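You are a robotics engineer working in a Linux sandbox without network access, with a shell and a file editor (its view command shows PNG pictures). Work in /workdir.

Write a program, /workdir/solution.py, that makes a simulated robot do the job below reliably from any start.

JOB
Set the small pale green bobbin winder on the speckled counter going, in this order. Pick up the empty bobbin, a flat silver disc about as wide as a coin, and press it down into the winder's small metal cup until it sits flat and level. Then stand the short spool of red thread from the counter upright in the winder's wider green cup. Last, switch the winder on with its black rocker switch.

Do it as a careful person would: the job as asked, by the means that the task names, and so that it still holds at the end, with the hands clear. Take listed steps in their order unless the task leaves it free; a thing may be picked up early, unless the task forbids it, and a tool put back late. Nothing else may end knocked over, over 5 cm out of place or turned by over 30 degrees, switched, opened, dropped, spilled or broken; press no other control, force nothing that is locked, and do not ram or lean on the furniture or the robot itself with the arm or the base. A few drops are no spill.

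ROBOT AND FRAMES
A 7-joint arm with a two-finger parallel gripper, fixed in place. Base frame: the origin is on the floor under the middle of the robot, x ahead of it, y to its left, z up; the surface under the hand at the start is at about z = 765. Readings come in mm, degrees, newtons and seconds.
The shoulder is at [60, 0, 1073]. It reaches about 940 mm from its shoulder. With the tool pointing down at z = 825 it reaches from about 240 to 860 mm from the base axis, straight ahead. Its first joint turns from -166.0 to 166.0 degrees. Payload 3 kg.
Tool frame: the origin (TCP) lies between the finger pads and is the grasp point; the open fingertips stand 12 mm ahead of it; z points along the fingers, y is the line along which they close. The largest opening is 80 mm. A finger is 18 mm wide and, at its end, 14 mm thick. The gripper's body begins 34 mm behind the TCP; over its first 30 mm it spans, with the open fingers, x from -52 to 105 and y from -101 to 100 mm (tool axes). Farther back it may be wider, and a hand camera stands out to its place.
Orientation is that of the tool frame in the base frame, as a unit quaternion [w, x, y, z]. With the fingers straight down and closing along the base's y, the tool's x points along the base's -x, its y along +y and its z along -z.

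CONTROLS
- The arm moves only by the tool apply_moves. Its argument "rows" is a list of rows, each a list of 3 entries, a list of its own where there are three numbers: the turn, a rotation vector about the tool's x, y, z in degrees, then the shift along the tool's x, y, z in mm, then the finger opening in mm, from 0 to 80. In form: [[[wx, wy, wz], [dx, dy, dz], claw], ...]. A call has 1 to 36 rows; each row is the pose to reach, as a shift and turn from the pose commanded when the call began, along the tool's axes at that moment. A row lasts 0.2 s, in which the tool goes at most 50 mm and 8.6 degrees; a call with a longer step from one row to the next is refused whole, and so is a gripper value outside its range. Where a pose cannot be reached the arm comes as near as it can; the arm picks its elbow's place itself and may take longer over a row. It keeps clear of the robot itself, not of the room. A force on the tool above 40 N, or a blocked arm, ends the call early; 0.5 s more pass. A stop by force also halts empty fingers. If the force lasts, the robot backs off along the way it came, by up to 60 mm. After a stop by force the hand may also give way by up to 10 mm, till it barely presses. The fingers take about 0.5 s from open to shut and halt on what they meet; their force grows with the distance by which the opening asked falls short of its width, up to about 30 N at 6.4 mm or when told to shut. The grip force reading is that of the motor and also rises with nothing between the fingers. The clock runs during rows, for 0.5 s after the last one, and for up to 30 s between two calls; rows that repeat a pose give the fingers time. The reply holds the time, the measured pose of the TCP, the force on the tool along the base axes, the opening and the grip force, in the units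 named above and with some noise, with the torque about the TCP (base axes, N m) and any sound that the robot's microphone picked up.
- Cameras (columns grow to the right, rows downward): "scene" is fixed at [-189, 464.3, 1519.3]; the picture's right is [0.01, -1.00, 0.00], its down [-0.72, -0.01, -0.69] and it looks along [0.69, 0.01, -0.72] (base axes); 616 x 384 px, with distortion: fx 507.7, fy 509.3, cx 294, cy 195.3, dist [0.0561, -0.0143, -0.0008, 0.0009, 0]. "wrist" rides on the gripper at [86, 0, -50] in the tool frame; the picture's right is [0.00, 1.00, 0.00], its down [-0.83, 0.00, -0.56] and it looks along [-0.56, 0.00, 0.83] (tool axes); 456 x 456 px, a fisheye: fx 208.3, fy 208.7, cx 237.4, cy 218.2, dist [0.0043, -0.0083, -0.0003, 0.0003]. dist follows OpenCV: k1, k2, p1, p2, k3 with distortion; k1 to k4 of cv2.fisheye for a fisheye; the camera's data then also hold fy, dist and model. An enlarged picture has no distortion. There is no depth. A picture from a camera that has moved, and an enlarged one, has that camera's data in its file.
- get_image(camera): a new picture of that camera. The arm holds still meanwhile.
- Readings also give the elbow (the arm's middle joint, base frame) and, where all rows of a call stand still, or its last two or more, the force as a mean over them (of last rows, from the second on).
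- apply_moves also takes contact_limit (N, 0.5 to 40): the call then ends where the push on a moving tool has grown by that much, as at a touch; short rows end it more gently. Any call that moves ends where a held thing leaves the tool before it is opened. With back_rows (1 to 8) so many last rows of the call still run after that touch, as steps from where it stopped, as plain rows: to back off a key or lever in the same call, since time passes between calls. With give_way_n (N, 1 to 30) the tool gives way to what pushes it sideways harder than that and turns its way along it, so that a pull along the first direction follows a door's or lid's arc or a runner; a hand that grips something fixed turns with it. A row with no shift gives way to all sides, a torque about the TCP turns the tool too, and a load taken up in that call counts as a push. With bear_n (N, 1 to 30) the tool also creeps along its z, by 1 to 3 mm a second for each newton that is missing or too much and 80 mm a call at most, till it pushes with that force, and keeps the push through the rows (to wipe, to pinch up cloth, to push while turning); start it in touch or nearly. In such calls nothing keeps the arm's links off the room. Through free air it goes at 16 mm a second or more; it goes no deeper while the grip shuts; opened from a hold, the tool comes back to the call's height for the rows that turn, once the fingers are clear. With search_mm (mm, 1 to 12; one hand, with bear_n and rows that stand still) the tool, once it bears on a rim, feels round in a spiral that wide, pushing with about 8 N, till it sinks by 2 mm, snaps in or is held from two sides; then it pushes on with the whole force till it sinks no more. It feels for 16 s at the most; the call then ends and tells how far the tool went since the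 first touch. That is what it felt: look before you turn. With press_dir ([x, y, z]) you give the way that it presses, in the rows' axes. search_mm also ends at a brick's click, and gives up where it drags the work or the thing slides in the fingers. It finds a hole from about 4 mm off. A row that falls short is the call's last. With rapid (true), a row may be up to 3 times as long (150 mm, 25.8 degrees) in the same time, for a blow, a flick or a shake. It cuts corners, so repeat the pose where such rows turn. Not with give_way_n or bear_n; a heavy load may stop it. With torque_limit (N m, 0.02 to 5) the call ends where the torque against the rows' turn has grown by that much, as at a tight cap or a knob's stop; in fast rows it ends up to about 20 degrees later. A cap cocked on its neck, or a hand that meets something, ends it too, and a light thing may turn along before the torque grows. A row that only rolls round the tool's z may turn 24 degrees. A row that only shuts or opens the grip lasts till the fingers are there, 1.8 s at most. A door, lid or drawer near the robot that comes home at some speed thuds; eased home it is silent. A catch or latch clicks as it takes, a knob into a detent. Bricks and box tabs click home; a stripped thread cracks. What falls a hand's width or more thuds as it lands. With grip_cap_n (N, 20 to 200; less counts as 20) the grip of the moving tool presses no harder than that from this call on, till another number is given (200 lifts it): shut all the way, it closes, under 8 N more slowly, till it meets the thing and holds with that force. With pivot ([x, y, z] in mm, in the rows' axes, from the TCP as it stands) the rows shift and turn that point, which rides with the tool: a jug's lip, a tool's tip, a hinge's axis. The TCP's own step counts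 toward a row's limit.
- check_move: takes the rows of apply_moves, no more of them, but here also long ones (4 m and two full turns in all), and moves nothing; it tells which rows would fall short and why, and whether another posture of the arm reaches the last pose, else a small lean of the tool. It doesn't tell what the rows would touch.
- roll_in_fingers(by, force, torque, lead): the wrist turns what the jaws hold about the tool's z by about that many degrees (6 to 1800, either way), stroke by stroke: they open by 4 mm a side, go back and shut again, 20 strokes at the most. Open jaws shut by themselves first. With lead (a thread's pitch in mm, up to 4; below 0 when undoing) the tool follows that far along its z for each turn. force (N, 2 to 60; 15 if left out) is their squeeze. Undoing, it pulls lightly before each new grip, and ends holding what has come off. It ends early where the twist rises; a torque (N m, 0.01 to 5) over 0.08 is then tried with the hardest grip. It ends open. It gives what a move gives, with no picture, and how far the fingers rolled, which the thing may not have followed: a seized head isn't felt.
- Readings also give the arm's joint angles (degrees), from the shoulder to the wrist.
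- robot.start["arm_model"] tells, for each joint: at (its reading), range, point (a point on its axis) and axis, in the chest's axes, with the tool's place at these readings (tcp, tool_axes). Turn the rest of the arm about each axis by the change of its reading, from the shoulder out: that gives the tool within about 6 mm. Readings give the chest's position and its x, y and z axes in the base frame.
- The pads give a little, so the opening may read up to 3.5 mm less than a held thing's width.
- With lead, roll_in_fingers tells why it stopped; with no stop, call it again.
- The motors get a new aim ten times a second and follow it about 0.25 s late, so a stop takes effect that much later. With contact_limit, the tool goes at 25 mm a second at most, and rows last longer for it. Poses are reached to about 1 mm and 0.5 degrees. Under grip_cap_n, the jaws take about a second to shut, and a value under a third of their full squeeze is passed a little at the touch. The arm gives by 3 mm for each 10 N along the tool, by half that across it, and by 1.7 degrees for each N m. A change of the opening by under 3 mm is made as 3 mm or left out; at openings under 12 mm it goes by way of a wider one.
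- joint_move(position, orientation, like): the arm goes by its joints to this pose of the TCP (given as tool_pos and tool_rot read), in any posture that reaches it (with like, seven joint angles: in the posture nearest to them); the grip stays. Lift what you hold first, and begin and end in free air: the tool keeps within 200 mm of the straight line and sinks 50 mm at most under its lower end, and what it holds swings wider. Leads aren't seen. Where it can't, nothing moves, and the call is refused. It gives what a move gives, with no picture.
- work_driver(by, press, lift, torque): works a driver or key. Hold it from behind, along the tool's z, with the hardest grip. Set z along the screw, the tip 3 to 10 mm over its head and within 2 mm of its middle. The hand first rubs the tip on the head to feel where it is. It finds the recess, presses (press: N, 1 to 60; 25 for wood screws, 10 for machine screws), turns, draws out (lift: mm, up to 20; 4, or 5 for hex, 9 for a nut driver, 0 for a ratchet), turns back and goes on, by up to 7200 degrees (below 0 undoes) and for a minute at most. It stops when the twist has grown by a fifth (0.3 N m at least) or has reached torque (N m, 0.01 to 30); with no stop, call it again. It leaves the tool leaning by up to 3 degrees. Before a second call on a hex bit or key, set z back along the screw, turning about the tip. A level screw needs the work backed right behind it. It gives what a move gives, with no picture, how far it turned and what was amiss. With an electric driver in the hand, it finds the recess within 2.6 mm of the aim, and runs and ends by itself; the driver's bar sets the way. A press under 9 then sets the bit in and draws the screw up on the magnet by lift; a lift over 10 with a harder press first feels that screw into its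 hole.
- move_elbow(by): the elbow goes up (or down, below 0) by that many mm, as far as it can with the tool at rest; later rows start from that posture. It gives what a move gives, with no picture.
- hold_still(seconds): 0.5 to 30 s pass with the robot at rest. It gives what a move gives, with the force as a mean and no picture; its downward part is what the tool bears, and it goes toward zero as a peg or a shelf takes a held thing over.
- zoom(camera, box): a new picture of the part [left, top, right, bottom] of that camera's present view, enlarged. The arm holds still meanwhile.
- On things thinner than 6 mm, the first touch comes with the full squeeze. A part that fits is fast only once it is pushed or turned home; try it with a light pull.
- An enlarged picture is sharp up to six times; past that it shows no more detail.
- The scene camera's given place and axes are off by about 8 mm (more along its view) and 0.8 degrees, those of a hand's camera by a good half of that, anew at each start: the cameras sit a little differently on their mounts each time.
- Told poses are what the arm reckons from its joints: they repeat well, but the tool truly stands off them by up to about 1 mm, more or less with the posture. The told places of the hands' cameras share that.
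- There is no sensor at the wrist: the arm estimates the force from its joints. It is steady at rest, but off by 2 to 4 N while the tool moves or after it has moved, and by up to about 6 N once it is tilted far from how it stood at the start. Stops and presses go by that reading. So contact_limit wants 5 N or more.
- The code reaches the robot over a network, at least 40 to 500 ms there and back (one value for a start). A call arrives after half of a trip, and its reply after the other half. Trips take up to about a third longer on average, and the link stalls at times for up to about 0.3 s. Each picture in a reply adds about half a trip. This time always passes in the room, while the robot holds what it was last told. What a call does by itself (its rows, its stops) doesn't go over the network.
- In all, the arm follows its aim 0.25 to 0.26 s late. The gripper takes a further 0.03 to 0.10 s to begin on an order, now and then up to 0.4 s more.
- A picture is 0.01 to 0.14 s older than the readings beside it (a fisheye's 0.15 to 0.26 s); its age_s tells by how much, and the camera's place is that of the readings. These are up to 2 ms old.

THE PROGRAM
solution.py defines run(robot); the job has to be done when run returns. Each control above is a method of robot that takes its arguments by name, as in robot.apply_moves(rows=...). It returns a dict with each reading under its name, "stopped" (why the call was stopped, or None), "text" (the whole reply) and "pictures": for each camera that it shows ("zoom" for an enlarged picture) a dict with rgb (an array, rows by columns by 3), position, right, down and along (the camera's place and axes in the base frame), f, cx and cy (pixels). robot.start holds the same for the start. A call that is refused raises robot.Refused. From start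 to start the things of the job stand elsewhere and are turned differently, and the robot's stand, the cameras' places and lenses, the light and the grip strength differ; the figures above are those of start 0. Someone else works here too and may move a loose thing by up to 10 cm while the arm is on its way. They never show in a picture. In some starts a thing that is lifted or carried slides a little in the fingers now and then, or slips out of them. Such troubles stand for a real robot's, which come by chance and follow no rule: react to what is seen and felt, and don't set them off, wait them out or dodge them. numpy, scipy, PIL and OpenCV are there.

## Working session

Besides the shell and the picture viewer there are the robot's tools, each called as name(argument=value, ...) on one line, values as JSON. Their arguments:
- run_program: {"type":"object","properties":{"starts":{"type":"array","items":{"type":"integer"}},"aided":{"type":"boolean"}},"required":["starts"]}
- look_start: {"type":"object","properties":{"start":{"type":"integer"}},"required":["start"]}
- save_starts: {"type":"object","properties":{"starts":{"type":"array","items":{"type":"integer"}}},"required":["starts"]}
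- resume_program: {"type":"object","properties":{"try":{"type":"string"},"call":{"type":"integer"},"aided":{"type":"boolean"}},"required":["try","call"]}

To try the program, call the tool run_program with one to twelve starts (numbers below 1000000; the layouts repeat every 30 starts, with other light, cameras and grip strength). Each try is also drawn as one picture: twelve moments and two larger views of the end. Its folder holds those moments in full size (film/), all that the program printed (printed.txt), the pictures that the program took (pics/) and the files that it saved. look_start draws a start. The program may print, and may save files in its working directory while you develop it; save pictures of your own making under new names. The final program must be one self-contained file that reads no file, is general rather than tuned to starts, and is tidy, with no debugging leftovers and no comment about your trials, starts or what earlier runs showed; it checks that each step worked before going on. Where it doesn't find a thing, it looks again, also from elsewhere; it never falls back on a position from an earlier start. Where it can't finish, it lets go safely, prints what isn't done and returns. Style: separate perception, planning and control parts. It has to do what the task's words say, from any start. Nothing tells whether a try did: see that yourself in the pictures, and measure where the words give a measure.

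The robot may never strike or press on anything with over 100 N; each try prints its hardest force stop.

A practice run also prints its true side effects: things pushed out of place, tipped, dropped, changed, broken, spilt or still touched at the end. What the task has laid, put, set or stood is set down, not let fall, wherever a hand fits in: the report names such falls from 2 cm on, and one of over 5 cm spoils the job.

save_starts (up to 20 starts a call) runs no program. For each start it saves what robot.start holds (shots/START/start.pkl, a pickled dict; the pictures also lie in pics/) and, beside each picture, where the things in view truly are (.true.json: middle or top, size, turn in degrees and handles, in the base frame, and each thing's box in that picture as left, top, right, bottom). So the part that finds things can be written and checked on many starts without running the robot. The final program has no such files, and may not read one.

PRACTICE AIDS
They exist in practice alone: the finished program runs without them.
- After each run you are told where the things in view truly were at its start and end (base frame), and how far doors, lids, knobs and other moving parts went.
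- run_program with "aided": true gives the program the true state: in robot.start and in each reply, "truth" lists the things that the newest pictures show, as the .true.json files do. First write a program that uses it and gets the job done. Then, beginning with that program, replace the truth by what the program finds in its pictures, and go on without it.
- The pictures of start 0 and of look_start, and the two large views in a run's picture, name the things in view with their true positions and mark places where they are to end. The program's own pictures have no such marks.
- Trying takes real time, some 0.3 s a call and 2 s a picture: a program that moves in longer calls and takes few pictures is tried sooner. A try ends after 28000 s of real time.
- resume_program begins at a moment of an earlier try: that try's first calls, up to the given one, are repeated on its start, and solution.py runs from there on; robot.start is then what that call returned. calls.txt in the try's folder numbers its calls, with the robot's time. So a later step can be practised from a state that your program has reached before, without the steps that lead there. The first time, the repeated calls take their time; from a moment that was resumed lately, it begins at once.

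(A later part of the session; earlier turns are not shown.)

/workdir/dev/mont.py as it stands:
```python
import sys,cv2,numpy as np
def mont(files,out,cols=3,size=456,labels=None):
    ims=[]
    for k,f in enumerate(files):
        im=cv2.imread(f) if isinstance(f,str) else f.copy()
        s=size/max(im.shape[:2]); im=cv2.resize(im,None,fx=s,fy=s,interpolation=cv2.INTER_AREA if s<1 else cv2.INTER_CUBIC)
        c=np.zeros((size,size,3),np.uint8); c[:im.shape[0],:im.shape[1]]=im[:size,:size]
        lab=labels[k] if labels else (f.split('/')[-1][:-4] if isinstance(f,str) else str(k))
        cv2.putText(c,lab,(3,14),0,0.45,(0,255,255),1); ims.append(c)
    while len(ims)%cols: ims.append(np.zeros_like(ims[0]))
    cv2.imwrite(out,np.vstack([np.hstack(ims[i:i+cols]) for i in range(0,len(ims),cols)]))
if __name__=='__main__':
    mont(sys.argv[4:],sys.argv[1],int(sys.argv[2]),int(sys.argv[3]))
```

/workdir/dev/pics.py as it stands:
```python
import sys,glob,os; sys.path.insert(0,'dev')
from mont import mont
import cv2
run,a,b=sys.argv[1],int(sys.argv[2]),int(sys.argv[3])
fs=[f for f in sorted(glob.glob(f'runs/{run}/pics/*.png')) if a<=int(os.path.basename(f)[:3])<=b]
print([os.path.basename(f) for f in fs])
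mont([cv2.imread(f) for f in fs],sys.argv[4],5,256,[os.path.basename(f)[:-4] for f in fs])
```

```bash
cd /workdir; ls runs | tail -25; cat runs/058_start202/printed.txt; python dev/pics.py 058_start202 28 45 v.png; python dev/pics.py 058_start202 146 168 m0.png; python dev/pics.py 058_start202 186 215 m1.png; sed -n '1,400p' runs/058_start202/calls.txt | cut -c1-150
```

```text
055_start34
055_start35
056_start31
056_start32
056_start34
057_start191
057_start192
057_start193
057_start194
057_start195
057_start196
057_start197
057_start198
057_start199
057_start200
058_start201
058_start202
058_start203
058_start204
058_start205
058_start206
058_start207
058_start208
058_start209
058_start210
Done: the bobbin and the spool are in their cups and the winder runs.
['028_zoom.png', '029_zoom.png', '030_zoom.png', '031_zoom.png', '034_wrist.png', '035_zoom.png', '040_zoom.png', '045_zoom.png']
['146_zoom.png', '148_zoom.png', '149_zoom.png', '150_zoom.png', '151_zoom.png', '152_zoom.png', '153_zoom.png', '154_zoom.png', '155_zoom.png', '156_zoom.png', '157_zoom.png', '158_zoom.png', '159_zoom.png', '160_zoom.png', '161_zoom.png', '162_zoom.png', '163_zoom.png', '166_zoom.png', '168_zoom.png']
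['191_zoom.png', '193_wrist.png', '194_zoom.png', '199_zoom.png', '201_zoom.png', '202_zoom.png', '204_zoom.png', '209_zoom.png', '212_zoom.png', '214_wrist.png', '215_zoom.png']
1 1.0 s apply_moves
2 1.1 s get_image
3 1.4 s zoom
4 3.5 s apply_moves
5 3.6 s get_image
6 6.9 s apply_moves
7 7.0 s get_image
8 10.4 s apply_moves
9 10.5 s get_image
10 14.1 s apply_moves
11 14.2 s get_image
12 17.1 s apply_moves
13 17.2 s get_image
14 18.4 s get_image
15 18.6 s zoom
16 20.5 s apply_moves
17 20.6 s zoom
18 23.0 s apply_moves
19 23.1 s zoom
20 23.3 s zoom
21 23.5 s zoom
22 23.6 s zoom
23 23.8 s zoom
24 23.9 s zoom
25 24.1 s zoom
26 24.2 s zoom
27 24.4 s zoom
28 26.3 s zoom
29 28.7 s apply_moves
30 28.8 s get_image
31 29.3 s zoom
32 32.3 s apply_moves
33 33.7 s apply_moves
34 34.7 s apply_moves
35 34.8 s zoom
36 38.3 s apply_moves
37 39.8 s apply_moves
38 41.1 s apply_moves
39 41.2 s zoom
40 41.5 s zoom
41 41.6 s zoom
42 41.8 s zoom
43 41.9 s zoom
44 42.6 s zoom
45 42.8 s zoom
46 43.0 s zoom
47 44.4 s apply_moves
48 44.5 s zoom
49 46.1 s apply_moves
50 46.2 s zoom
51 48.6 s apply_moves
52 48.7 s zoom
53 51.2 s apply_moves
54 51.3 s zoom
55 53.8 s apply_moves
56 53.9 s zoom
57 59.9 s apply_moves
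58 61.9 s apply_moves
59 62.0 s zoom
60 62.2 s zoom
61 62.3 s zoom
62 62.5 s zoom
63 62.6 s zoom
64 62.8 s zoom
65 62.9 s zoom
66 63.1 s zoom
67 63.2 s zoom
68 65.1 s zoom
69 69.5 s apply_moves
70 71.1 s apply_moves
71 71.2 s zoom
72 71.3 s zoom
73 71.5 s zoom
74 71.6 s zoom
75 71.8 s zoom
76 71.9 s zoom
77 72.1 s zoom
78 72.2 s zoom
79 72.4 s zoom
80 72.5 s zoom
81 72.7 s zoom
82 72.8 s zoom
83 73.0 s zoom
84 73.1 s zoom
85 73.2 s zoom
86 73.4 s zoom
87 75.5 s zoom
88 75.7 s zoom
89 75.9 s zoom
90 79.3 s apply_moves
91 79.4 s zoom
92 79.5 s zoom
93 79.7 s zoom
94 79.8 s zoom
95 80.0 s zoom
96 80.1 s zoom
97 80.3 s zoom
98 80.4 s zoom
99 80.6 s zoom
100 80.7 s zoom
101 80.9 s zoom
102 81.0 s zoom
103 81.2 s zoom
104 81.3 s zoom
105 81.5 s zoom
106 81.6 s zoom
107 86.7 s apply_moves
108 86.8 s zoom
109 87.0 s zoom
110 87.1 s zoom
111 87.3 s zoom
112 87.4 s zoom
113 87.6 s zoom
114 87.7 s zoom
115 87.9 s zoom
116 88.0 s zoom
117 88.2 s zoom
118 88.3 s zoom
119 88.5 s zoom
120 88.7 s zoom
121 88.8 s zoom
122 89.0 s zoom
123 89.1 s zoom
124 91.3 s zoom
125 91.5 s zoom
126 91.7 s zoom
127 91.9 s zoom
128 96.3 s apply_moves
129 96.4 s zoom
130 96.5 s zoom
131 96.7 s zoom
132 96.8 s zoom
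133 97.0 s zoom
134 97.1 s zoom
135 97.3 s zoom
136 97.4 s zoom
137 97.6 s zoom
138 97.7 s zoom
139 97.9 s zoom
140 98.0 s zoom
141 98.2 s zoom
142 98.3 s zoom
143 98.5 s zoom
144 98.6 s zoom
145 100.8 s zoom
146 101.0 s zoom
147 101.2 s zoom
148 101.4 s zoom
149 117.1 s apply_moves
150 117.2 s zoom
151 119.7 s apply_moves
152 119.8 s zoom
153 122.2 s apply_moves
154 122.3 s zoom
155 124.8 s apply_moves
156 124.9 s zoom
157 131.2 s apply_moves
158 133.0 s apply_moves
159 133.1 s get_image
160 136.2 s apply_moves
161 137.6 s apply_moves
162 138.6 s apply_moves
163 138.7 s zoom
164 143.5 s apply_moves
165 143.6 s zoom
166 145.0 s apply_moves
167 147.9 s apply_moves
168 148.9 s apply_moves
169 150.3 s apply_moves
170 151.7 s apply_moves
171 151.8 s zoom
172 155.2 s apply_moves
173 155.3 s get_image
174 155.8 s zoom
175 158.8 s apply_moves
176 160.2 s apply_moves
177 161.2 s apply_moves
178 161.3 s zoom
179 164.0 s apply_moves
180 164.1 s zoom
181 164.3 s zoom
182 166.3 s apply_moves
183 166.3 s zoom
184 167.8 s apply_moves
185 170.0 s apply_moves
186 171.4 s apply_moves
187 171.5 s zoom
188 173.0 s apply_moves
189 174.4 s apply_moves
190 174.5 s zoom
191 177.0 s apply_moves
192 177.1 s get_image
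193 177.6 s zoom
194 180.8 s apply_moves
195 182.2 s apply_moves
196 183.3 s apply_moves
197 183.3 s zoom
198 184.8 s apply_moves
199 186.2 s apply_moves
200 187.7 s apply_moves
201 187.8 s zoom
202 189.3 s get_image
203 189.4 s zoom
204 191.6 s apply_moves
205 191.7 s get_image
206 192.1 s zoom
207 195.5 s apply_moves
208 196.9 s apply_moves
209 197.9 s apply_moves
210 198.0 s zoom
211 200.8 s apply_moves
212 200.9 s zoom
213 202.0 s apply_moves
214 205.1 s apply_moves
215 206.3 s apply_moves
216 207.7 s apply_moves
217 207.8 s zoom
218 210.6 s apply_moves
219 210.7 s get_image
220 211.1 s zoom
221 214.3 s apply_moves
222 215.7 s apply_moves
223 216.7 s apply_moves
224 216.7 s zoom
225 220.2 s apply_moves
226 220.3 s zoom
227 220.5 s zoom
228 222.2 s apply_moves
229 222.3 s zoom
230 223.4 s apply_moves
231 226.5 s apply_moves
232 227.9 s apply_moves
233 229.1 s apply_moves
234 230.5 s apply_moves
235 230.6 s zoom
236 232.1 s apply_moves
237 232.2 s zoom
238 232.5 s zoom
239 234.0 s apply_moves
240 235.5 s apply_moves
241 237.1 s apply_moves
242 238.3 s apply_moves
243 240.1 s apply_moves
244 240.2 s zoom
```

run_program(starts=[211,212,213,214,215,216,217,218,219,220])

```text
start 211: the program ran to its end; ended at 94 s after 85 calls; force stops 0; side effects: none; picture: runs/059_start211/film.png
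truly, at the start (base frame, mm): empty bobbin middle [265.0, 321.0, 771.0], turned 142.0 degrees; bobbin winder bobbin seat top [518.0, 634.0, 811.0], turned -45.0 degrees; thread spool middle [371.0, 601.0, 786.0], turned -36.0 degrees; bobbin winder spool holder top [470.0, 689.0, 808.0], turned -45.0 degrees; bobbin winder power switch middle [471.0, 640.0, 813.0], turned to -7.0 degrees (shut -7.0, open 7.0); thread spool middle [361.0, 431.0, 786.0], turned 45.0 degrees; laminator reverse button middle [598.0, 463.0, 858.0], slid to -0.0 (shut 0.0, open 3.0); sewing machine handwheel middle [307.0, 697.0, 985.0], turned to 0.0 degrees (shut 0.0, open 360.0); card in a laminating pouch middle [566.0, 240.0, 795.0], turned -45.0 degrees; sewing machine stitch dial middle [202.0, 704.0, 915.0], turned to 0.0 degrees (shut 0.0, open 70.0); bobbin winder spindle cup middle [518.0, 634.0, 811.0], turned to 0.0 degrees (shut 0.0, open 360.0); laminator middle [686.0, 360.0, 810.0], turned -45.0 degrees; thread spool middle [226.0, 792.0, 1071.0], turned 45.0 degrees; bobbin winder middle [488.0, 658.0, 794.0], turned -45.0 degrees
truly, at the end (base frame, mm): empty bobbin middle [519.0, 634.0, 817.0], turned 72.0 degrees; bobbin winder bobbin seat top [518.0, 634.0, 811.0], turned -152.0 degrees; thread spool middle [471.0, 689.0, 829.0], turned -47.0 degrees; bobbin winder spool holder top [470.0, 689.0, 808.0], turned -45.0 degrees; bobbin winder power switch middle [470.0, 640.0, 813.0], turned to 7.0 degrees (shut -7.0, open 7.0); thread spool middle [361.0, 431.0, 786.0], turned 45.0 degrees; sewing machine handwheel middle [307.0, 697.0, 985.0], turned to 0.0 degrees (shut 0.0, open 360.0); sewing machine power switch middle [301.0, 704.0, 805.0], turned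 to -7.0 degrees (shut -7.0, open 7.0); bobbin winder spindle cup middle [518.0, 634.0, 811.0], turned to 3133.2 degrees (shut 0.0, open 360.0); bobbin winder middle [488.0, 658.0, 794.0], turned -45.0 degrees; sewing machine stitch dial middle [202.0, 704.0, 915.0], turned to 0.0 degrees (shut 0.0, open 70.0); laminator reverse button middle [598.0, 463.0, 858.0], slid to -0.0 (shut 0.0, open 3.0); thread spool middle [226.0, 792.0, 1071.0], turned 45.0 degrees; card in a laminating pouch middle [566.0, 240.0, 795.0], turned -45.0 degrees; sewing machine middle [165.0, 857.0, 915.0], turned -45.0 degrees; laminator middle [686.0, 360.0, 810.0], turned -45.0 degrees
truly, parts that move: bobbin winder power switch turns from -7 (shut) to 7 (open) degrees: -7 at the start, -7 to 7 on the way, 7 at the end; laminator reverse button slides from 0 (shut) to 3 (open) mm: -0 at the start, -0 to -0 on the way, -0 at the end; sewing machine handwheel turns from 0 (shut) to 360 (open) degrees: 0 at the start, 0 to 0 on the way, 0 at the end; sewing machine stitch dial turns from 0 (shut) to 70 (open) degrees: 0 at the start, 0 to 0 on the way, 0 at the end; bobbin winder spindle cup turns from 0 (shut) to 360 (open) degrees: 0 at the start, 0 to 3133.2 on the way, 3133.2 at the end; sewing machine power switch turns from -7 (shut) to 7 (open) degrees: -7 at the start, -7 to -7 on the way, -7 at the end
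Done: the bobbin and the spool are in their cups and the winder runs.

start 212: the program ran to its end; ended at 86 s after 78 calls; force stops 1, the hardest at 40 N; side effects: none; picture: runs/059_start212/film.png
truly, at the start (base frame, mm): empty bobbin middle [309.0, 322.0, 771.0], turned 125.0 degrees; bobbin winder bobbin seat top [518.0, 634.0, 811.0], turned -45.0 degrees; thread spool middle [477.0, 519.0, 786.0], turned -142.0 degrees; bobbin winder spool holder top [470.0, 689.0, 808.0], turned -45.0 degrees; bobbin winder power switch middle [471.0, 640.0, 813.0], turned to -7.0 degrees (shut -7.0, open 7.0); card in a laminating pouch middle [566.0, 240.0, 795.0], turned -45.0 degrees
truly, at the end (base frame, mm): empty bobbin middle [519.0, 634.0, 817.0], turned 121.0 degrees; bobbin winder bobbin seat top [518.0, 634.0, 811.0], turned -81.0 degrees; thread spool middle [471.0, 690.0, 829.0], turned -92.0 degrees; bobbin winder spool holder top [470.0, 689.0, 808.0], turned -45.0 degrees; bobbin winder power switch middle [470.0, 640.0, 813.0], turned to 7.0 degrees (shut -7.0, open 7.0); thread spool middle [361.0, 431.0, 786.0], turned 45.0 degrees; sewing machine handwheel middle [307.0, 697.0, 985.0], turned to 0.0 degrees (shut 0.0, open 360.0); sewing machine power switch middle [301.0, 704.0, 805.0], turned to -7.0 degrees (shut -7.0, open 7.0); bobbin winder spindle cup middle [518.0, 634.0, 811.0], turned to 2843.8 degrees (shut 0.0, open 360.0); bobbin winder middle [488.0, 658.0, 794.0], turned -45.0 degrees; sewing machine stitch dial middle [202.0, 704.0, 915.0], turned to 0.0 degrees (shut 0.0, open 70.0); laminator reverse button middle [598.0, 463.0, 858.0], slid to -0.0 (shut 0.0, open 3.0); card in a laminating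 pouch middle [566.0, 240.0, 795.0], turned -45.0 degrees; sewing machine middle [165.0, 857.0, 915.0], turned -45.0 degrees; laminator middle [686.0, 360.0, 810.0], turned -45.0 degrees; bobbin winder cord middle [637.0, 761.0, 796.0]
truly, parts that move: bobbin winder power switch turns from -7 (shut) to 7 (open) degrees: -7 at the start, -7 to 7 on the way, 7 at the end; sewing machine handwheel turns from 0 (shut) to 360 (open) degrees: 0 at the start, 0 to 0 on the way, 0 at the end; sewing machine stitch dial turns from 0 (shut) to 70 (open) degrees: 0 at the start, 0 to 0 on the way, 0 at the end; laminator reverse button slides from 0 (shut) to 3 (open) mm: -0 at the start, -0 to -0 on the way, -0 at the end; bobbin winder spindle cup turns from 0 (shut) to 360 (open) degrees: 0 at the start, -0.3 to 2843.8 on the way, 2843.8 at the end; sewing machine power switch turns from -7 (shut) to 7 (open) degrees: -7 at the start, -7 to -7 on the way, -7 at the end
Done: the bobbin and the spool are in their cups and the winder runs.

start 213: the program ran to its end; ended at 90 s after 77 calls; force stops 0; side effects: none; picture: runs/059_start213/film.png
truly, at the start (base frame, mm): empty bobbin middle [306.0, 334.0, 771.0], turned -29.0 degrees; bobbin winder bobbin seat top [715.0, 182.0, 811.0], turned -90.0 degrees; thread spool middle [372.0, 378.0, 786.0], turned 99.0 degrees; bobbin winder spool holder top [720.0, 255.0, 808.0], turned -90.0 degrees; bobbin winder power switch middle [685.0, 220.0, 813.0], turned to -7.0 degrees (shut -7.0, open 7.0); card in a laminating pouch middle [470.0, -130.0, 795.0], turned -90.0 degrees; laminator reverse button middle [650.0, 5.0, 858.0], slid to -0.0 (shut 0.0, open 3.0); laminator middle [640.0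, -130.0, 810.0], turned -90.0 degrees; thread spool middle [460.0, 150.0, 786.0], turned 0.0 degrees
truly, at the end (base frame, mm): empty bobbin middle [715.0, 181.0, 817.0], turned 94.0 degrees; bobbin winder bobbin seat top [715.0, 182.0, 811.0], turned 23.0 degrees; thread spool middle [721.0, 257.0, 829.0], turned 148.0 degrees; bobbin winder spool holder top [720.0, 255.0, 808.0], turned -90.0 degrees; bobbin winder power switch middle [685.0, 220.0, 813.0], turned to 7.0 degrees (shut -7.0, open 7.0); thread spool middle [460.0, 150.0, 786.0], turned 0.0 degrees; sewing machine handwheel middle [610.0, 376.0, 985.0], turned to 0.0 degrees (shut 0.0, open 360.0); sewing machine power switch middle [610.0, 385.0, 805.0], turned to -7.0 degrees (shut -7.0, open 7.0); bobbin winder spindle cup middle [715.0, 182.0, 811.0], turned to 2993.4 degrees (shut 0.0, open 360.0); bobbin winder middle [710.0, 220.0, 794.0], turned -90.0 degrees; sewing machine stitch dial middle [540.0, 455.0, 915.0], turned to 0.0 degrees (shut 0.0, open 70.0); laminator reverse button middle [650.0, 5.0, 858.0], slid to -0.0 (shut 0.0, open 3.0); thread spool middle [620.0, 500.0, 1071.0], turned 0.0 degrees; card in a laminating pouch middle [470.0, -130.0, 795.0], turned -90.0 degrees; sewing machine middle [623.0, 590.0, 915.0], turned -90.0 degrees; laminator middle [640.0, -130.0, 810.0], turned -90.0 degrees
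truly, parts that move: bobbin winder power switch turns from -7 (shut) to 7 (open) degrees: -7 at the start, -7 to 7 on the way, 7 at the end; laminator reverse button slides from 0 (shut) to 3 (open) mm: -0 at the start, -0 to -0 on the way, -0 at the end; sewing machine handwheel turns from 0 (shut) to 360 (open) degrees: 0 at the start, 0 to 0 on the way, 0 at the end; sewing machine stitch dial turns from 0 (shut) to 70 (open) degrees: 0 at the start, 0 to 0 on the way, 0 at the end; bobbin winder spindle cup turns from 0 (shut) to 360 (open) degrees: 0 at the start, -3.1 to 2993.4 on the way, 2993.4 at the end; sewing machine power switch turns from -7 (shut) to 7 (open) degrees: -7 at the start, -7 to -7 on the way, -7 at the end; sewing machine bobbin door turns from 0 (shut) to 92 (open) degrees: 0 at the start, 0 to 0 on the way, 0 at the end
Done: the bobbin and the spool are in their cups and the winder runs.

start 214: the program ran to its end; ended at 135 s after 92 calls; force stops 0; side effects: none; picture: runs/059_start214/film.png
truly, at the start (base frame, mm): empty bobbin middle [688.0, 200.0, 771.0], turned -112.0 degrees; bobbin winder bobbin seat top [765.0, 82.0, 811.0], turned -90.0 degrees; thread spool middle [386.0, -74.0, 786.0], turned -89.0 degrees; bobbin winder spool holder top [770.0, 155.0, 808.0], turned -90.0 degrees; bobbin winder power switch middle [735.0, 120.0, 813.0], turned to -7.0 degrees (shut -7.0, open 7.0); sewing machine handwheel middle [660.0, 276.0, 985.0], turned to 0.0 degrees (shut 0.0, open 360.0); thread spool middle [510.0, 50.0, 786.0], turned 0.0 degrees; sewing machine stitch dial middle [590.0, 355.0, 915.0], turned to 0.0 degrees (shut 0.0, open 70.0); thread spool middle [670.0, 400.0, 1071.0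], turned 0.0 degrees; laminator reverse button middle [700.0, -95.0, 858.0], slid to -0.0 (shut 0.0, open 3.0); sewing machine power switch middle [660.0, 285.0, 805.0], turned to -7.0 degrees (shut -7.0, open 7.0)
truly, at the end (base frame, mm): empty bobbin middle [766.0, 82.0, 817.0], turned 89.0 degrees; bobbin winder bobbin seat top [765.0, 82.0, 811.0], turned 51.0 degrees; thread spool middle [769.0, 156.0, 829.0], turned 51.0 degrees; bobbin winder spool holder top [770.0, 155.0, 808.0], turned -90.0 degrees; bobbin winder power switch middle [735.0, 120.0, 813.0], turned to 7.0 degrees (shut -7.0, open 7.0); thread spool middle [510.0, 50.0, 786.0], turned 0.0 degrees; sewing machine handwheel middle [660.0, 276.0, 985.0], turned to 0.0 degrees (shut 0.0, open 360.0); sewing machine power switch middle [660.0, 285.0, 805.0], turned to -7.0 degrees (shut -7.0, open 7.0); bobbin winder spindle cup middle [765.0, 82.0, 811.0], turned to 3381.3 degrees (shut 0.0, open 360.0); bobbin winder middle [760.0, 120.0, 794.0], turned -90.0 degrees; sewing machine stitch dial middle [590.0, 355.0, 915.0], turned to 0.0 degrees (shut 0.0, open 70.0); laminator reverse button middle [700.0, -95.0, 858.0], slid to -0.0 (shut 0.0, open 3.0); thread spool middle [670.0, 400.0, 1071.0], turned 0.0 degrees; card in a laminating pouch middle [520.0, -230.0, 795.0], turned -90.0 degrees; sewing machine middle [673.0, 490.0, 915.0], turned -90.0 degrees; laminator middle [690.0, -230.0, 810.0], turned -90.0 degrees
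truly, parts that move: bobbin winder power switch turns from -7 (shut) to 7 (open) degrees: -7 at the start, -7 to 7 on the way, 7 at the end; sewing machine handwheel turns from 0 (shut) to 360 (open) degrees: 0 at the start, 0 to 0 on the way, 0 at the end; sewing machine stitch dial turns from 0 (shut) to 70 (open) degrees: 0 at the start, 0 to 0 on the way, 0 at the end; laminator reverse button slides from 0 (shut) to 3 (open) mm: -0 at the start, -0 to -0 on the way, -0 at the end; sewing machine power switch turns from -7 (shut) to 7 (open) degrees: -7 at the start, -7 to -7 on the way, -7 at the end; bobbin winder spindle cup turns from 0 (shut) to 360 (open) degrees: 0 at the start, -0.4 to 3381.3 on the way, 3381.3 at the end
Done: the bobbin and the spool are in their cups and the winder runs.

start 215: the program ran to its end; ended at 133 s after 119 calls; force stops 0; side effects: none; picture: runs/059_start215/film.png
truly, at the start (base frame, mm): empty bobbin middle [132.0, 574.0, 771.0], turned 60.0 degrees; bobbin winder bobbin seat top [377.0, 634.0, 811.0], turned -45.0 degrees; thread spool middle [110.0, 386.0, 786.0], turned 120.0 degrees; bobbin winder spool holder top [329.0, 689.0, 808.0], turned -45.0 degrees; bobbin winder power switch middle [329.0, 640.0, 813.0], turned to -7.0 degrees (shut -7.0, open 7.0); laminator reverse button middle [456.0, 463.0, 858.0], slid to -0.0 (shut 0.0, open 3.0); thread spool middle [219.0, 431.0, 786.0], turned 45.0 degrees; sewing machine handwheel middle [165.0, 698.0, 985.0], turned to 0.0 degrees (shut 0.0, open 360.0); bobbin winder spindle cup middle [377.0, 634.0, 811.0], turned to 0.0 degrees (shut 0.0, open 360.0); laminator middle [545.0, 361.0, 810.0], turned -45.0 degrees; card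 in a laminating pouch middle [424.0, 240.0, 795.0], turned -45.0 degrees; bobbin winder middle [347.0, 658.0, 794.0], turned -45.0 degrees; sewing machine stitch dial middle [60.0, 704.0, 915.0], turned to 0.0 degrees (shut 0.0, open 70.0); sewing machine power switch middle [159.0, 704.0, 805.0], turned to -7.0 degrees (shut -7.0, open 7.0); thread spool middle [502.0, 822.0, 1221.0], turned -40.0 degrees; bobbin winder plug middle [563.0, 803.0, 925.0], turned -45.0 degrees
truly, at the end (base frame, mm): empty bobbin middle [377.0, 635.0, 817.0], turned -179.0 degrees; bobbin winder bobbin seat top [377.0, 634.0, 811.0], turned 23.0 degrees; thread spool middle [329.0, 689.0, 829.0], turned 174.0 degrees; bobbin winder spool holder top [329.0, 689.0, 808.0], turned -45.0 degrees; bobbin winder power switch middle [329.0, 640.0, 813.0], turned to 7.0 degrees (shut -7.0, open 7.0); thread spool middle [219.0, 431.0, 786.0], turned 45.0 degrees; sewing machine handwheel middle [165.0, 698.0, 985.0], turned to 0.0 degrees (shut 0.0, open 360.0); sewing machine power switch middle [159.0, 704.0, 805.0], turned to -7.0 degrees (shut -7.0, open 7.0); bobbin winder spindle cup middle [377.0, 634.0, 811.0], turned to 2947.9 degrees (shut 0.0, open 360.0); bobbin winder middle [347.0, 658.0, 794.0], turned -45.0 degrees; sewing machine stitch dial middle [60.0, 704.0, 915.0], turned to 0.0 degrees (shut 0.0, open 70.0); laminator reverse button middle [456.0, 463.0, 858.0], slid to -0.0 (shut 0.0, open 3.0); thread spool middle [85.0, 792.0, 1071.0], turned 45.0 degrees; card in a laminating pouch middle [424.0, 240.0, 795.0], turned -45.0 degrees; sewing machine middle [23.0, 857.0, 915.0], turned -45.0 degrees; laminator middle [545.0, 361.0, 810.0], turned -45.0 degrees
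truly, parts that move: bobbin winder power switch turns from -7 (shut) to 7 (open) degrees: -7 at the start, -7 to 7 on the way, 7 at the end; laminator reverse button slides from 0 (shut) to 3 (open) mm: -0 at the start, -0 to -0 on the way, -0 at the end; sewing machine handwheel turns from 0 (shut) to 360 (open) degrees: 0 at the start, 0 to 0 on the way, 0 at the end; bobbin winder spindle cup turns from 0 (shut) to 360 (open) degrees: 0 at the start, -0.5 to 2947.9 on the way, 2947.9 at the end; sewing machine stitch dial turns from 0 (shut) to 70 (open) degrees: 0 at the start, 0 to 0 on the way, 0 at the end; sewing machine power switch turns from -7 (shut) to 7 (open) degrees: -7 at the start, -7 to -7 on the way, -7 at the end; thread drawer slides from 0 (shut) to 379 (open) mm: 0 at the start, 0 to 0 on the way, 0 at the end
Done: the bobbin and the spool are in their cups and the winder runs.

start 216: the program ran to its end; ended at 102 s after 84 calls; force stops 0; side effects: none; picture: runs/059_start216/film.png
truly, at the start (base frame, mm): empty bobbin middle [247.0, 421.0, 771.0], turned -169.0 degrees; bobbin winder bobbin seat top [518.0, 634.0, 811.0], turned -45.0 degrees; thread spool middle [342.0, 238.0, 786.0], turned -41.0 degrees; bobbin winder spool holder top [470.0, 689.0, 808.0], turned -45.0 degrees; bobbin winder power switch middle [470.0, 640.0, 813.0], turned to -7.0 degrees (shut -7.0, open 7.0); sewing machine handwheel middle [307.0, 698.0, 985.0], turned to 0.0 degrees (shut 0.0, open 360.0); sewing machine stitch dial middle [202.0, 704.0, 915.0], turned to 0.0 degrees (shut 0.0, open 70.0); thread spool middle [226.0, 792.0, 1071.0], turned 45.0 degrees; thread spool middle [361.0, 431.0, 786.0], turned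 45.0 degrees
truly, at the end (base frame, mm): empty bobbin middle [518.0, 635.0, 817.0], turned 106.0 degrees; bobbin winder bobbin seat top [518.0, 634.0, 811.0], turned -180.0 degrees; thread spool middle [470.0, 690.0, 829.0], turned 45.0 degrees; bobbin winder spool holder top [470.0, 689.0, 808.0], turned -45.0 degrees; bobbin winder power switch middle [470.0, 640.0, 813.0], turned to 7.0 degrees (shut -7.0, open 7.0); thread spool middle [361.0, 431.0, 786.0], turned 45.0 degrees; sewing machine handwheel middle [307.0, 698.0, 985.0], turned to 0.0 degrees (shut 0.0, open 360.0); sewing machine power switch middle [301.0, 704.0, 805.0], turned to -7.0 degrees (shut -7.0, open 7.0); bobbin winder spindle cup middle [518.0, 634.0, 811.0], turned to 3465.4 degrees (shut 0.0, open 360.0); bobbin winder middle [488.0, 658.0, 794.0], turned -45.0 degrees; sewing machine stitch dial middle [202.0, 704.0, 915.0], turned to 0.0 degrees (shut 0.0, open 70.0); laminator reverse button middle [598.0, 463.0, 858.0], slid to -0.0 (shut 0.0, open 3.0); thread spool middle [226.0, 792.0, 1071.0], turned 45.0 degrees; card in a laminating pouch middle [566.0, 240.0, 795.0], turned -45.0 degrees; sewing machine middle [164.0, 857.0, 915.0], turned -45.0 degrees; laminator middle [686.0, 361.0, 810.0], turned -45.0 degrees
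truly, parts that move: bobbin winder power switch turns from -7 (shut) to 7 (open) degrees: -7 at the start, -7 to 7 on the way, 7 at the end; sewing machine handwheel turns from 0 (shut) to 360 (open) degrees: 0 at the start, 0 to 0 on the way, 0 at the end; sewing machine stitch dial turns from 0 (shut) to 70 (open) degrees: 0 at the start, 0 to 0 on the way, 0 at the end; sewing machine power switch turns from -7 (shut) to 7 (open) degrees: -7 at the start, -7 to -7 on the way, -7 at the end; laminator reverse button slides from 0 (shut) to 3 (open) mm: -0 at the start, -0 to -0 on the way, -0 at the end; bobbin winder spindle cup turns from 0 (shut) to 360 (open) degrees: 0 at the start, -0.2 to 3465.4 on the way, 3465.4 at the end
Done: the bobbin and the spool are in their cups and the winder runs.

start 217: the program ran to its end; ended at 107 s after 78 calls; force stops 0; side effects: none; picture: runs/059_start217/film.png
truly, at the start (base frame, mm): empty bobbin middle [380.0, 325.0, 771.0], turned -4.0 degrees; bobbin winder bobbin seat top [765.0, 132.0, 811.0], turned -90.0 degrees; thread spool middle [381.0, -9.0, 786.0], turned -31.0 degrees; bobbin winder spool holder top [770.0, 205.0, 808.0], turned -90.0 degrees; bobbin winder power switch middle [735.0, 170.0, 813.0], turned to -7.0 degrees (shut -7.0, open 7.0); sewing machine handwheel middle [660.0, 326.0, 985.0], turned to 0.0 degrees (shut 0.0, open 360.0); sewing machine stitch dial middle [590.0, 405.0, 915.0], turned to 0.0 degrees (shut 0.0, open 70.0); thread spool middle [670.0, 450.0, 1071.0], turned 0.0 degrees; thread spool middle [510.0, 100.0, 786.0], turned 0.0 degrees
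truly, at the end (base frame, mm): empty bobbin middle [765.0, 131.0, 817.0], turned -122.0 degrees; bobbin winder bobbin seat top [765.0, 132.0, 811.0], turned 121.0 degrees; thread spool middle [771.0, 206.0, 829.0], turned 109.0 degrees; bobbin winder spool holder top [770.0, 205.0, 808.0], turned -90.0 degrees; bobbin winder power switch middle [735.0, 170.0, 813.0], turned to 7.0 degrees (shut -7.0, open 7.0); thread spool middle [510.0, 100.0, 786.0], turned 0.0 degrees; sewing machine handwheel middle [660.0, 326.0, 985.0], turned to 0.0 degrees (shut 0.0, open 360.0); sewing machine power switch middle [660.0, 335.0, 805.0], turned to -7.0 degrees (shut -7.0, open 7.0); bobbin winder spindle cup middle [765.0, 132.0, 811.0], turned to 3451.2 degrees (shut 0.0, open 360.0); bobbin winder middle [760.0, 170.0, 794.0], turned -90.0 degrees; sewing machine stitch dial middle [590.0, 405.0, 915.0], turned to 0.0 degrees (shut 0.0, open 70.0); laminator reverse button middle [700.0, -45.0, 858.0], slid to -0.0 (shut 0.0, open 3.0); thread spool middle [670.0, 450.0, 1071.0], turned 0.0 degrees; card in a laminating pouch middle [520.0, -180.0, 795.0], turned -90.0 degrees; sewing machine middle [673.0, 540.0, 915.0], turned -90.0 degrees; laminator middle [690.0, -180.0, 810.0], turned -90.0 degrees
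truly, parts that move: bobbin winder power switch turns from -7 (shut) to 7 (open) degrees: -7 at the start, -7 to 7 on the way, 7 at the end; sewing machine handwheel turns from 0 (shut) to 360 (open) degrees: 0 at the start, 0 to 0 on the way, 0 at the end; sewing machine stitch dial turns from 0 (shut) to 70 (open) degrees: 0 at the start, 0 to 0 on the way, 0 at the end; laminator reverse button slides from 0 (shut) to 3 (open) mm: -0 at the start, -0 to -0 on the way, -0 at the end; sewing machine power switch turns from -7 (shut) to 7 (open) degrees: -7 at the start, -7 to -7 on the way, -7 at the end; bobbin winder spindle cup turns from 0 (shut) to 360 (open) degrees: 0 at the start, -2.6 to 3451.2 on the way, 3451.2 at the end; sewing machine bobbin door turns from 0 (shut) to 92 (open) degrees: 0 at the start, 0 to 0 on the way, 0 at the end
Done: the bobbin and the spool are in their cups and the winder runs.

start 218: the program ran to its end; ended at 113 s after 78 calls; force stops 1, the hardest at 40 N; side effects: none; picture: runs/059_start218/film.png
truly, at the start (base frame, mm): empty bobbin middle [340.0, 238.0, 771.0], turned -162.0 degrees; bobbin winder bobbin seat top [518.0, 634.0, 811.0], turned -45.0 degrees; thread spool middle [397.0, 610.0, 786.0], turned 136.0 degrees; bobbin winder spool holder top [470.0, 689.0, 808.0], turned -45.0 degrees; bobbin winder power switch middle [471.0, 640.0, 813.0], turned to -7.0 degrees (shut -7.0, open 7.0); card in a laminating pouch middle [566.0, 240.0, 795.0], turned -45.0 degrees; thread spool middle [361.0, 431.0, 786.0], turned 45.0 degrees; laminator reverse button middle [598.0, 463.0, 858.0], slid to -0.0 (shut 0.0, open 3.0)
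truly, at the end (base frame, mm): empty bobbin middle [519.0, 636.0, 817.0], turned 63.0 degrees; bobbin winder bobbin seat top [518.0, 634.0, 811.0], turned 8.0 degrees; thread spool middle [470.0, 689.0, 829.0], turned 134.0 degrees; bobbin winder spool holder top [470.0, 689.0, 808.0], turned -45.0 degrees; bobbin winder power switch middle [470.0, 640.0, 813.0], turned to 7.0 degrees (shut -7.0, open 7.0); thread spool middle [361.0, 431.0, 786.0], turned 45.0 degrees; sewing machine handwheel middle [307.0, 697.0, 985.0], turned to 0.0 degrees (shut 0.0, open 360.0); sewing machine power switch middle [301.0, 704.0, 805.0], turned to -7.0 degrees (shut -7.0, open 7.0); bobbin winder spindle cup middle [518.0, 634.0, 811.0], turned to 3653.4 degrees (shut 0.0, open 360.0); bobbin winder middle [488.0, 658.0, 794.0], turned -45.0 degrees; sewing machine stitch dial middle [202.0, 704.0, 915.0], turned to 0.0 degrees (shut 0.0, open 70.0); laminator reverse button middle [598.0, 463.0, 858.0], slid to -0.0 (shut 0.0, open 3.0); card in a laminating pouch middle [566.0, 240.0, 795.0], turned -45.0 degrees; sewing machine middle [165.0, 857.0, 915.0], turned -45.0 degrees; laminator middle [686.0, 360.0, 810.0], turned -45.0 degrees; bobbin winder cord middle [637.0, 761.0, 796.0]
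truly, parts that move: bobbin winder power switch turns from -7 (shut) to 7 (open) degrees: -7 at the start, -7 to 7 on the way, 7 at the end; laminator reverse button slides from 0 (shut) to 3 (open) mm: -0 at the start, -0 to -0 on the way, -0 at the end; sewing machine handwheel turns from 0 (shut) to 360 (open) degrees: 0 at the start, 0 to 0 on the way, 0 at the end; sewing machine stitch dial turns from 0 (shut) to 70 (open) degrees: 0 at the start, 0 to 0 on the way, 0 at the end; sewing machine power switch turns from -7 (shut) to 7 (open) degrees: -7 at the start, -7 to -7 on the way, -7 at the end; bobbin winder spindle cup turns from 0 (shut) to 360 (open) degrees: 0 at the start, -1.1 to 3653.4 on the way, 3653.4 at the end; thread drawer slides from 0 (shut) to 379 (open) mm: 0 at the start, 0 to 0 on the way, 0 at the end; bobbins drawer slides from 0 (shut) to 379 (open) mm: 0 at the start, 0 to 0 on the way, 0 at the end
Done: the bobbin and the spool are in their cups and the winder runs.

start 219: the program ran to its end; ended at 107 s after 86 calls; force stops 0; side effects: none; picture: runs/059_start219/film.png
truly, at the start (base frame, mm): empty bobbin middle [348.0, 523.0, 771.0], turned 2.0 degrees; bobbin winder bobbin seat top [412.0, 599.0, 811.0], turned -45.0 degrees; thread spool middle [132.0, 546.0, 786.0], turned 90.0 degrees; bobbin winder spool holder top [364.0, 654.0, 808.0], turned -45.0 degrees; bobbin winder power switch middle [364.0, 605.0, 813.0], turned to -7.0 degrees (shut -7.0, open 7.0); sewing machine handwheel middle [201.0, 662.0, 985.0], turned to 0.0 degrees (shut 0.0, open 360.0); sewing machine stitch dial middle [96.0, 668.0, 915.0], turned to 0.0 degrees (shut 0.0, open 70.0); thread spool middle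 [120.0, 757.0, 1071.0], turned 45.0 degrees; thread spool middle [255.0, 396.0, 786.0], turned 45.0 degrees; sewing machine power switch middle [195.0, 668.0, 805.0], turned to -7.0 degrees (shut -7.0, open 7.0); sewing machine middle [59.0, 822.0, 915.0], turned -45.0 degrees
truly, at the end (base frame, mm): empty bobbin middle [413.0, 598.0, 817.0], turned 104.0 degrees; bobbin winder bobbin seat top [412.0, 599.0, 811.0], turned 17.0 degrees; thread spool middle [365.0, 654.0, 829.0], turned 99.0 degrees; bobbin winder spool holder top [364.0, 654.0, 808.0], turned -45.0 degrees; bobbin winder power switch middle [364.0, 604.0, 813.0], turned to 7.0 degrees (shut -7.0, open 7.0); thread spool middle [255.0, 396.0, 786.0], turned 45.0 degrees; sewing machine handwheel middle [201.0, 662.0, 985.0], turned to 0.0 degrees (shut 0.0, open 360.0); sewing machine power switch middle [195.0, 668.0, 805.0], turned to -7.0 degrees (shut -7.0, open 7.0); bobbin winder spindle cup middle [412.0, 599.0, 811.0], turned to 3661.7 degrees (shut 0.0, open 360.0); bobbin winder middle [382.0, 622.0, 794.0], turned -45.0 degrees; sewing machine stitch dial middle [96.0, 668.0, 915.0], turned to 0.0 degrees (shut 0.0, open 70.0); laminator reverse button middle [492.0, 428.0, 858.0], slid to -0.0 (shut 0.0, open 3.0); thread spool middle [120.0, 757.0, 1071.0], turned 45.0 degrees; card in a laminating pouch middle [460.0, 205.0, 795.0], turned -45.0 degrees; sewing machine middle [59.0, 822.0, 915.0], turned -45.0 degrees; laminator middle [580.0, 325.0, 810.0], turned -45.0 degrees
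truly, parts that move: bobbin winder power switch turns from -7 (shut) to 7 (open) degrees: -7 at the start, -7 to 7 on the way, 7 at the end; sewing machine handwheel turns from 0 (shut) to 360 (open) degrees: 0 at the start, 0 to 0 on the way, 0 at the end; sewing machine stitch dial turns from 0 (shut) to 70 (open) degrees: 0 at the start, 0 to 0 on the way, 0 at the end; sewing machine power switch turns from -7 (shut) to 7 (open) degrees: -7 at the start, -7 to -7 on the way, -7 at the end; laminator reverse button slides from 0 (shut) to 3 (open) mm: -0 at the start, -0 to -0 on the way, -0 at the end; bobbin winder spindle cup turns from 0 (shut) to 360 (open) degrees: 0 at the start, -0.6 to 3661.7 on the way, 3661.7 at the end; sewing machine bobbin door turns from 0 (shut) to 92 (open) degrees: 0 at the start, 0 to 0 on the way, 0 at the end
Done: the bobbin and the spool are in their cups and the winder runs.

start 220: the program ran to its end; ended at 147 s after 102 calls; force stops 0; side effects: none; picture: runs/059_start220/film.png
truly, at the start (base frame, mm): empty bobbin middle [28.0, 541.0, 771.0], turned 87.0 degrees; bobbin winder bobbin seat top [483.0, 670.0, 811.0], turned -45.0 degrees; thread spool middle [370.0, 254.0, 786.0], turned -105.0 degrees; bobbin winder spool holder top [435.0, 725.0, 808.0], turned -45.0 degrees; bobbin winder power switch middle [435.0, 675.0, 813.0], turned to -7.0 degrees (shut -7.0, open 7.0); card in a laminating pouch middle [530.0, 276.0, 795.0], turned -45.0 degrees; laminator reverse button middle [562.0, 499.0, 858.0], slid to -0.0 (shut 0.0, open 3.0); thread spool middle [325.0, 467.0, 786.0], turned 45.0 degrees; laminator middle [651.0, 396.0, 810.0], turned -45.0 degrees
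truly, at the end (base frame, mm): empty bobbin middle [483.0, 670.0, 817.0], turned -121.0 degrees; bobbin winder bobbin seat top [483.0, 670.0, 811.0], turned 35.0 degrees; thread spool middle [435.0, 725.0, 829.0], turned 88.0 degrees; bobbin winder spool holder top [435.0, 725.0, 808.0], turned -45.0 degrees; bobbin winder power switch middle [435.0, 675.0, 813.0], turned to 7.0 degrees (shut -7.0, open 7.0); thread spool middle [325.0, 467.0, 786.0], turned 45.0 degrees; sewing machine handwheel middle [271.0, 733.0, 985.0], turned to 0.0 degrees (shut 0.0, open 360.0); sewing machine power switch middle [265.0, 739.0, 805.0], turned to -7.0 degrees (shut -7.0, open 7.0); bobbin winder spindle cup middle [483.0, 670.0, 811.0], turned to 4040.0 degrees (shut 0.0, open 360.0); bobbin winder middle [453.0, 693.0, 794.0], turned -45.0 degrees; sewing machine stitch dial middle [166.0, 739.0, 915.0], turned to 0.0 degrees (shut 0.0, open 70.0); laminator reverse button middle [562.0, 499.0, 858.0], slid to -0.0 (shut 0.0, open 3.0); thread spool middle [191.0, 827.0, 1071.0], turned 45.0 degrees; card in a laminating pouch middle [530.0, 276.0, 795.0], turned -45.0 degrees; sewing machine middle [129.0, 893.0, 915.0], turned -45.0 degrees; laminator middle [651.0, 396.0, 810.0], turned -45.0 degrees
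truly, parts that move: bobbin winder power switch turns from -7 (shut) to 7 (open) degrees: -7 at the start, -7 to 7 on the way, 7 at the end; laminator reverse button slides from 0 (shut) to 3 (open) mm: -0 at the start, -0 to -0 on the way, -0 at the end; sewing machine handwheel turns from 0 (shut) to 360 (open) degrees: 0 at the start, 0 to 0 on the way, 0 at the end; sewing machine stitch dial turns from 0 (shut) to 70 (open) degrees: 0 at the start, 0 to 0 on the way, 0 at the end; sewing machine power switch turns from -7 (shut) to 7 (open) degrees: -7 at the start, -7 to -7 on the way, -7 at the end; bobbin winder spindle cup turns from 0 (shut) to 360 (open) degrees: 0 at the start, 0 to 4040 on the way, 4040 at the end; sewing machine foot lever turns from 0 (shut) to 40 (open) degrees: 0.2 at the start, 0.2 to 0.2 on the way, 0.2 at the end; thread drawer slides from 0 (shut) to 379 (open) mm: 0 at the start, 0 to 0 on the way, 0 at the end
Done: the bobbin and the spool are in their cups and the winder runs.
```

```bash
cd /workdir; ls runs/058_start202/pics/*.png | xargs -n1 basename | tr '\n' ' '; echo; for r in runs/057_* runs/058_* runs/059_*; do echo -n "$r: calls $(wc -l < $r/calls.txt) pics $(ls $r/pics/*.png | wc -l) wrist $(ls $r/pics/*wrist.png | wc -l) | "; cat $r/printed.txt | tr '\n' ' '; echo; done; ls runs/058_start202; cat dev/mont.py
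```

```text
000_scene.png 000_wrist.png 002_scene.png 003_zoom.png 005_wrist.png 008_wrist.png 010_wrist.png 013_wrist.png 015_wrist.png 016_wrist.png 017_zoom.png 020_zoom.png 022_zoom.png 023_zoom.png 024_zoom.png 025_zoom.png 026_zoom.png 027_zoom.png 028_zoom.png 029_zoom.png 030_zoom.png 031_zoom.png 034_wrist.png 035_zoom.png 040_zoom.png 045_zoom.png 046_zoom.png 047_zoom.png 048_zoom.png 049_zoom.png 050_zoom.png 051_zoom.png 052_zoom.png 055_zoom.png 057_zoom.png 059_zoom.png 062_zoom.png 064_zoom.png 068_zoom.png 069_zoom.png 070_zoom.png 071_zoom.png 072_zoom.png 073_zoom.png 074_zoom.png 075_zoom.png 076_zoom.png 077_zoom.png 082_zoom.png 083_zoom.png 084_zoom.png 085_zoom.png 086_zoom.png 087_zoom.png 088_zoom.png 089_zoom.png 090_zoom.png 091_zoom.png 092_zoom.png 093_zoom.png 094_zoom.png 095_zoom.png 096_zoom.png 097_zoom.png 098_zoom.png 099_zoom.png 100_zoom.png 103_zoom.png 104_zoom.png 105_zoom.png 106_zoom.png 107_zoom.png 108_zoom.png 109_zoom.png 110_zoom.png 111_zoom.png 112_zoom.png 113_zoom.png 114_zoom.png 115_zoom.png 116_zoom.png 117_zoom.png 118_zoom.png 121_zoom.png 122_zoom.png 123_zoom.png 124_zoom.png 125_zoom.png 126_zoom.png 127_zoom.png 128_zoom.png 129_zoom.png 130_zoom.png 131_zoom.png 132_zoom.png 133_zoom.png 134_zoom.png 135_zoom.png 136_zoom.png 137_zoom.png 138_zoom.png 139_zoom.png 141_zoom.png 143_zoom.png 144_zoom.png 145_zoom.png 146_zoom.png 148_zoom.png 149_zoom.png 150_zoom.png 151_zoom.png 152_zoom.png 153_zoom.png 154_zoom.png 155_zoom.png 156_zoom.png 157_zoom.png 158_zoom.png 159_zoom.png 160_zoom.png 161_zoom.png 162_zoom.png 163_zoom.png 166_zoom.png 168_zoom.png 170_zoom.png 173_zoom.png 177_wrist.png 181_zoom.png 184_zoom.png 191_zoom.png 193_wrist.png 194_zoom.png 199_zoom.png 201_zoom.png 202_zoom.png 204_zoom.png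 209_zoom.png 212_zoom.png 214_wrist.png 215_zoom.png 220_zoom.png 224_zoom.png 225_wrist.png 226_zoom.png 229_wrist.png 230_zoom.png 234_zoom.png 236_zoom.png 242_zoom.png 244_wrist.png 245_zoom.png 250_zoom.png 252_zoom.png 253_zoom.png 255_zoom.png 262_zoom.png 264_zoom.png 265_zoom.png 272_zoom.png 
runs/057_start191: calls 79 pics 41 wrist 9 | Done: the bobbin and the spool are in their cups and the winder runs. 
runs/057_start192: calls 87 pics 46 wrist 11 | Done: the bobbin and the spool are in their cups and the winder runs. 
runs/057_start193: calls 75 pics 40 wrist 9 | Done: the bobbin and the spool are in their cups and the winder runs. 
runs/057_start194: calls 100 pics 50 wrist 11 | Done: the bobbin and the spool are in their cups and the winder runs. 
runs/057_start195: calls 77 pics 40 wrist 9 | Done: the bobbin and the spool are in their cups and the winder runs. 
runs/057_start196: calls 83 pics 44 wrist 11 | Done: the bobbin and the spool are in their cups and the winder runs. 
runs/057_start197: calls 79 pics 40 wrist 9 | Done: the bobbin and the spool are in their cups and the winder runs. 
runs/057_start198: calls 89 pics 46 wrist 9 | Done: the bobbin and the spool are in their cups and the winder runs. 
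runs/057_start199: calls 80 pics 40 wrist 9 | Done: the bobbin and the spool are in their cups and the winder runs. 
runs/057_start200: calls 81 pics 40 wrist 9 | Done: the bobbin and the spool are in their cups and the winder runs. 
runs/058_start201: calls 77 pics 40 wrist 9 | Done: the bobbin and the spool are in their cups and the winder runs. 
runs/058_start202: calls 244 pics 160 wrist 14 | Done: the bobbin and the spool are in their cups and the winder runs. 
runs/058_start203: calls 85 pics 48 wrist 10 | Done: the bobbin and the spool are in their cups and the winder runs. 
runs/058_start204: calls 82 pics 42 wrist 9 | Done: the bobbin and the spool are in their cups and the winder runs. 
runs/058_start205: calls 86 pics 47 wrist 10 | Done: the bobbin and the spool are in their cups and the winder runs. 
runs/058_start206: calls 77 pics 40 wrist 9 | Done: the bobbin and the spool are in their cups and the winder runs. 
runs/058_start207: calls 79 pics 40 wrist 9 | Done: the bobbin and the spool are in their cups and the winder runs. 
runs/058_start208: calls 89 pics 44 wrist 11 | Done: the bobbin and the spool are in their cups and the winder runs. 
runs/058_start209: calls 81 pics 42 wrist 9 | Done: the bobbin and the spool are in their cups and the winder runs. 
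runs/058_start210: calls 90 pics 47 wrist 10 | Done: the bobbin and the spool are in their cups and the winder runs. 
runs/059_start211: calls 85 pics 47 wrist 10 | Done: the bobbin and the spool are in their cups and the winder runs. 
runs/059_start212: calls 78 pics 40 wrist 9 | Done: the bobbin and the spool are in their cups and the winder runs. 
runs/059_start213: calls 77 pics 40 wrist 9 | Done: the bobbin and the spool are in their cups and the winder runs. 
runs/059_start214: calls 92 pics 46 wrist 12 | Done: the bobbin and the spool are in their cups and the winder runs. 
runs/059_start215: calls 119 pics 66 wrist 10 | Done: the bobbin and the spool are in their cups and the winder runs. 
runs/059_start216: calls 84 pics 47 wrist 10 | Done: the bobbin and the spool are in their cups and the winder runs. 
runs/059_start217: calls 78 pics 40 wrist 9 | Done: the bobbin and the spool are in their cups and the winder runs. 
runs/059_start218: calls 78 pics 40 wrist 9 | Done: the bobbin and the spool are in their cups and the winder runs. 
runs/059_start219: calls 86 pics 47 wrist 10 | Done: the bobbin and the spool are in their cups and the winder runs. 
runs/059_start220: calls 102 pics 57 wrist 11 | Done: the bobbin and the spool are in their cups and the winder runs. 
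calls.txt
film
film.png
pics
printed.txt
solution.py
import sys,cv2,numpy as np
def mont(files,out,cols=3,size=456,labels=None):
    ims=[]
    for k,f in enumerate(files):
        im=cv2.imread(f) if isinstance(f,str) else f.copy()
        s=size/max(im.shape[:2]); im=cv2.resize(im,None,fx=s,fy=s,interpolation=cv2.INTER_AREA if s<1 else cv2.INTER_CUBIC)
        c=np.zeros((size,size,3),np.uint8); c[:im.shape[0],:im.shape[1]]=im[:size,:size]
        lab=labels[k] if labels else (f.split('/')[-1][:-4] if isinstance(f,str) else str(k))
        cv2.putText(c,lab,(3,14),0,0.45,(0,255,255),1); ims.append(c)
    while len(ims)%cols: ims.append(np.zeros_like(ims[0]))
    cv2.imwrite(out,np.vstack([np.hstack(ims[i:i+cols]) for i in range(0,len(ims),cols)]))
if __name__=='__main__':
    mont(sys.argv[4:],sys.argv[1],int(sys.argv[2]),int(sys.argv[3]))
```

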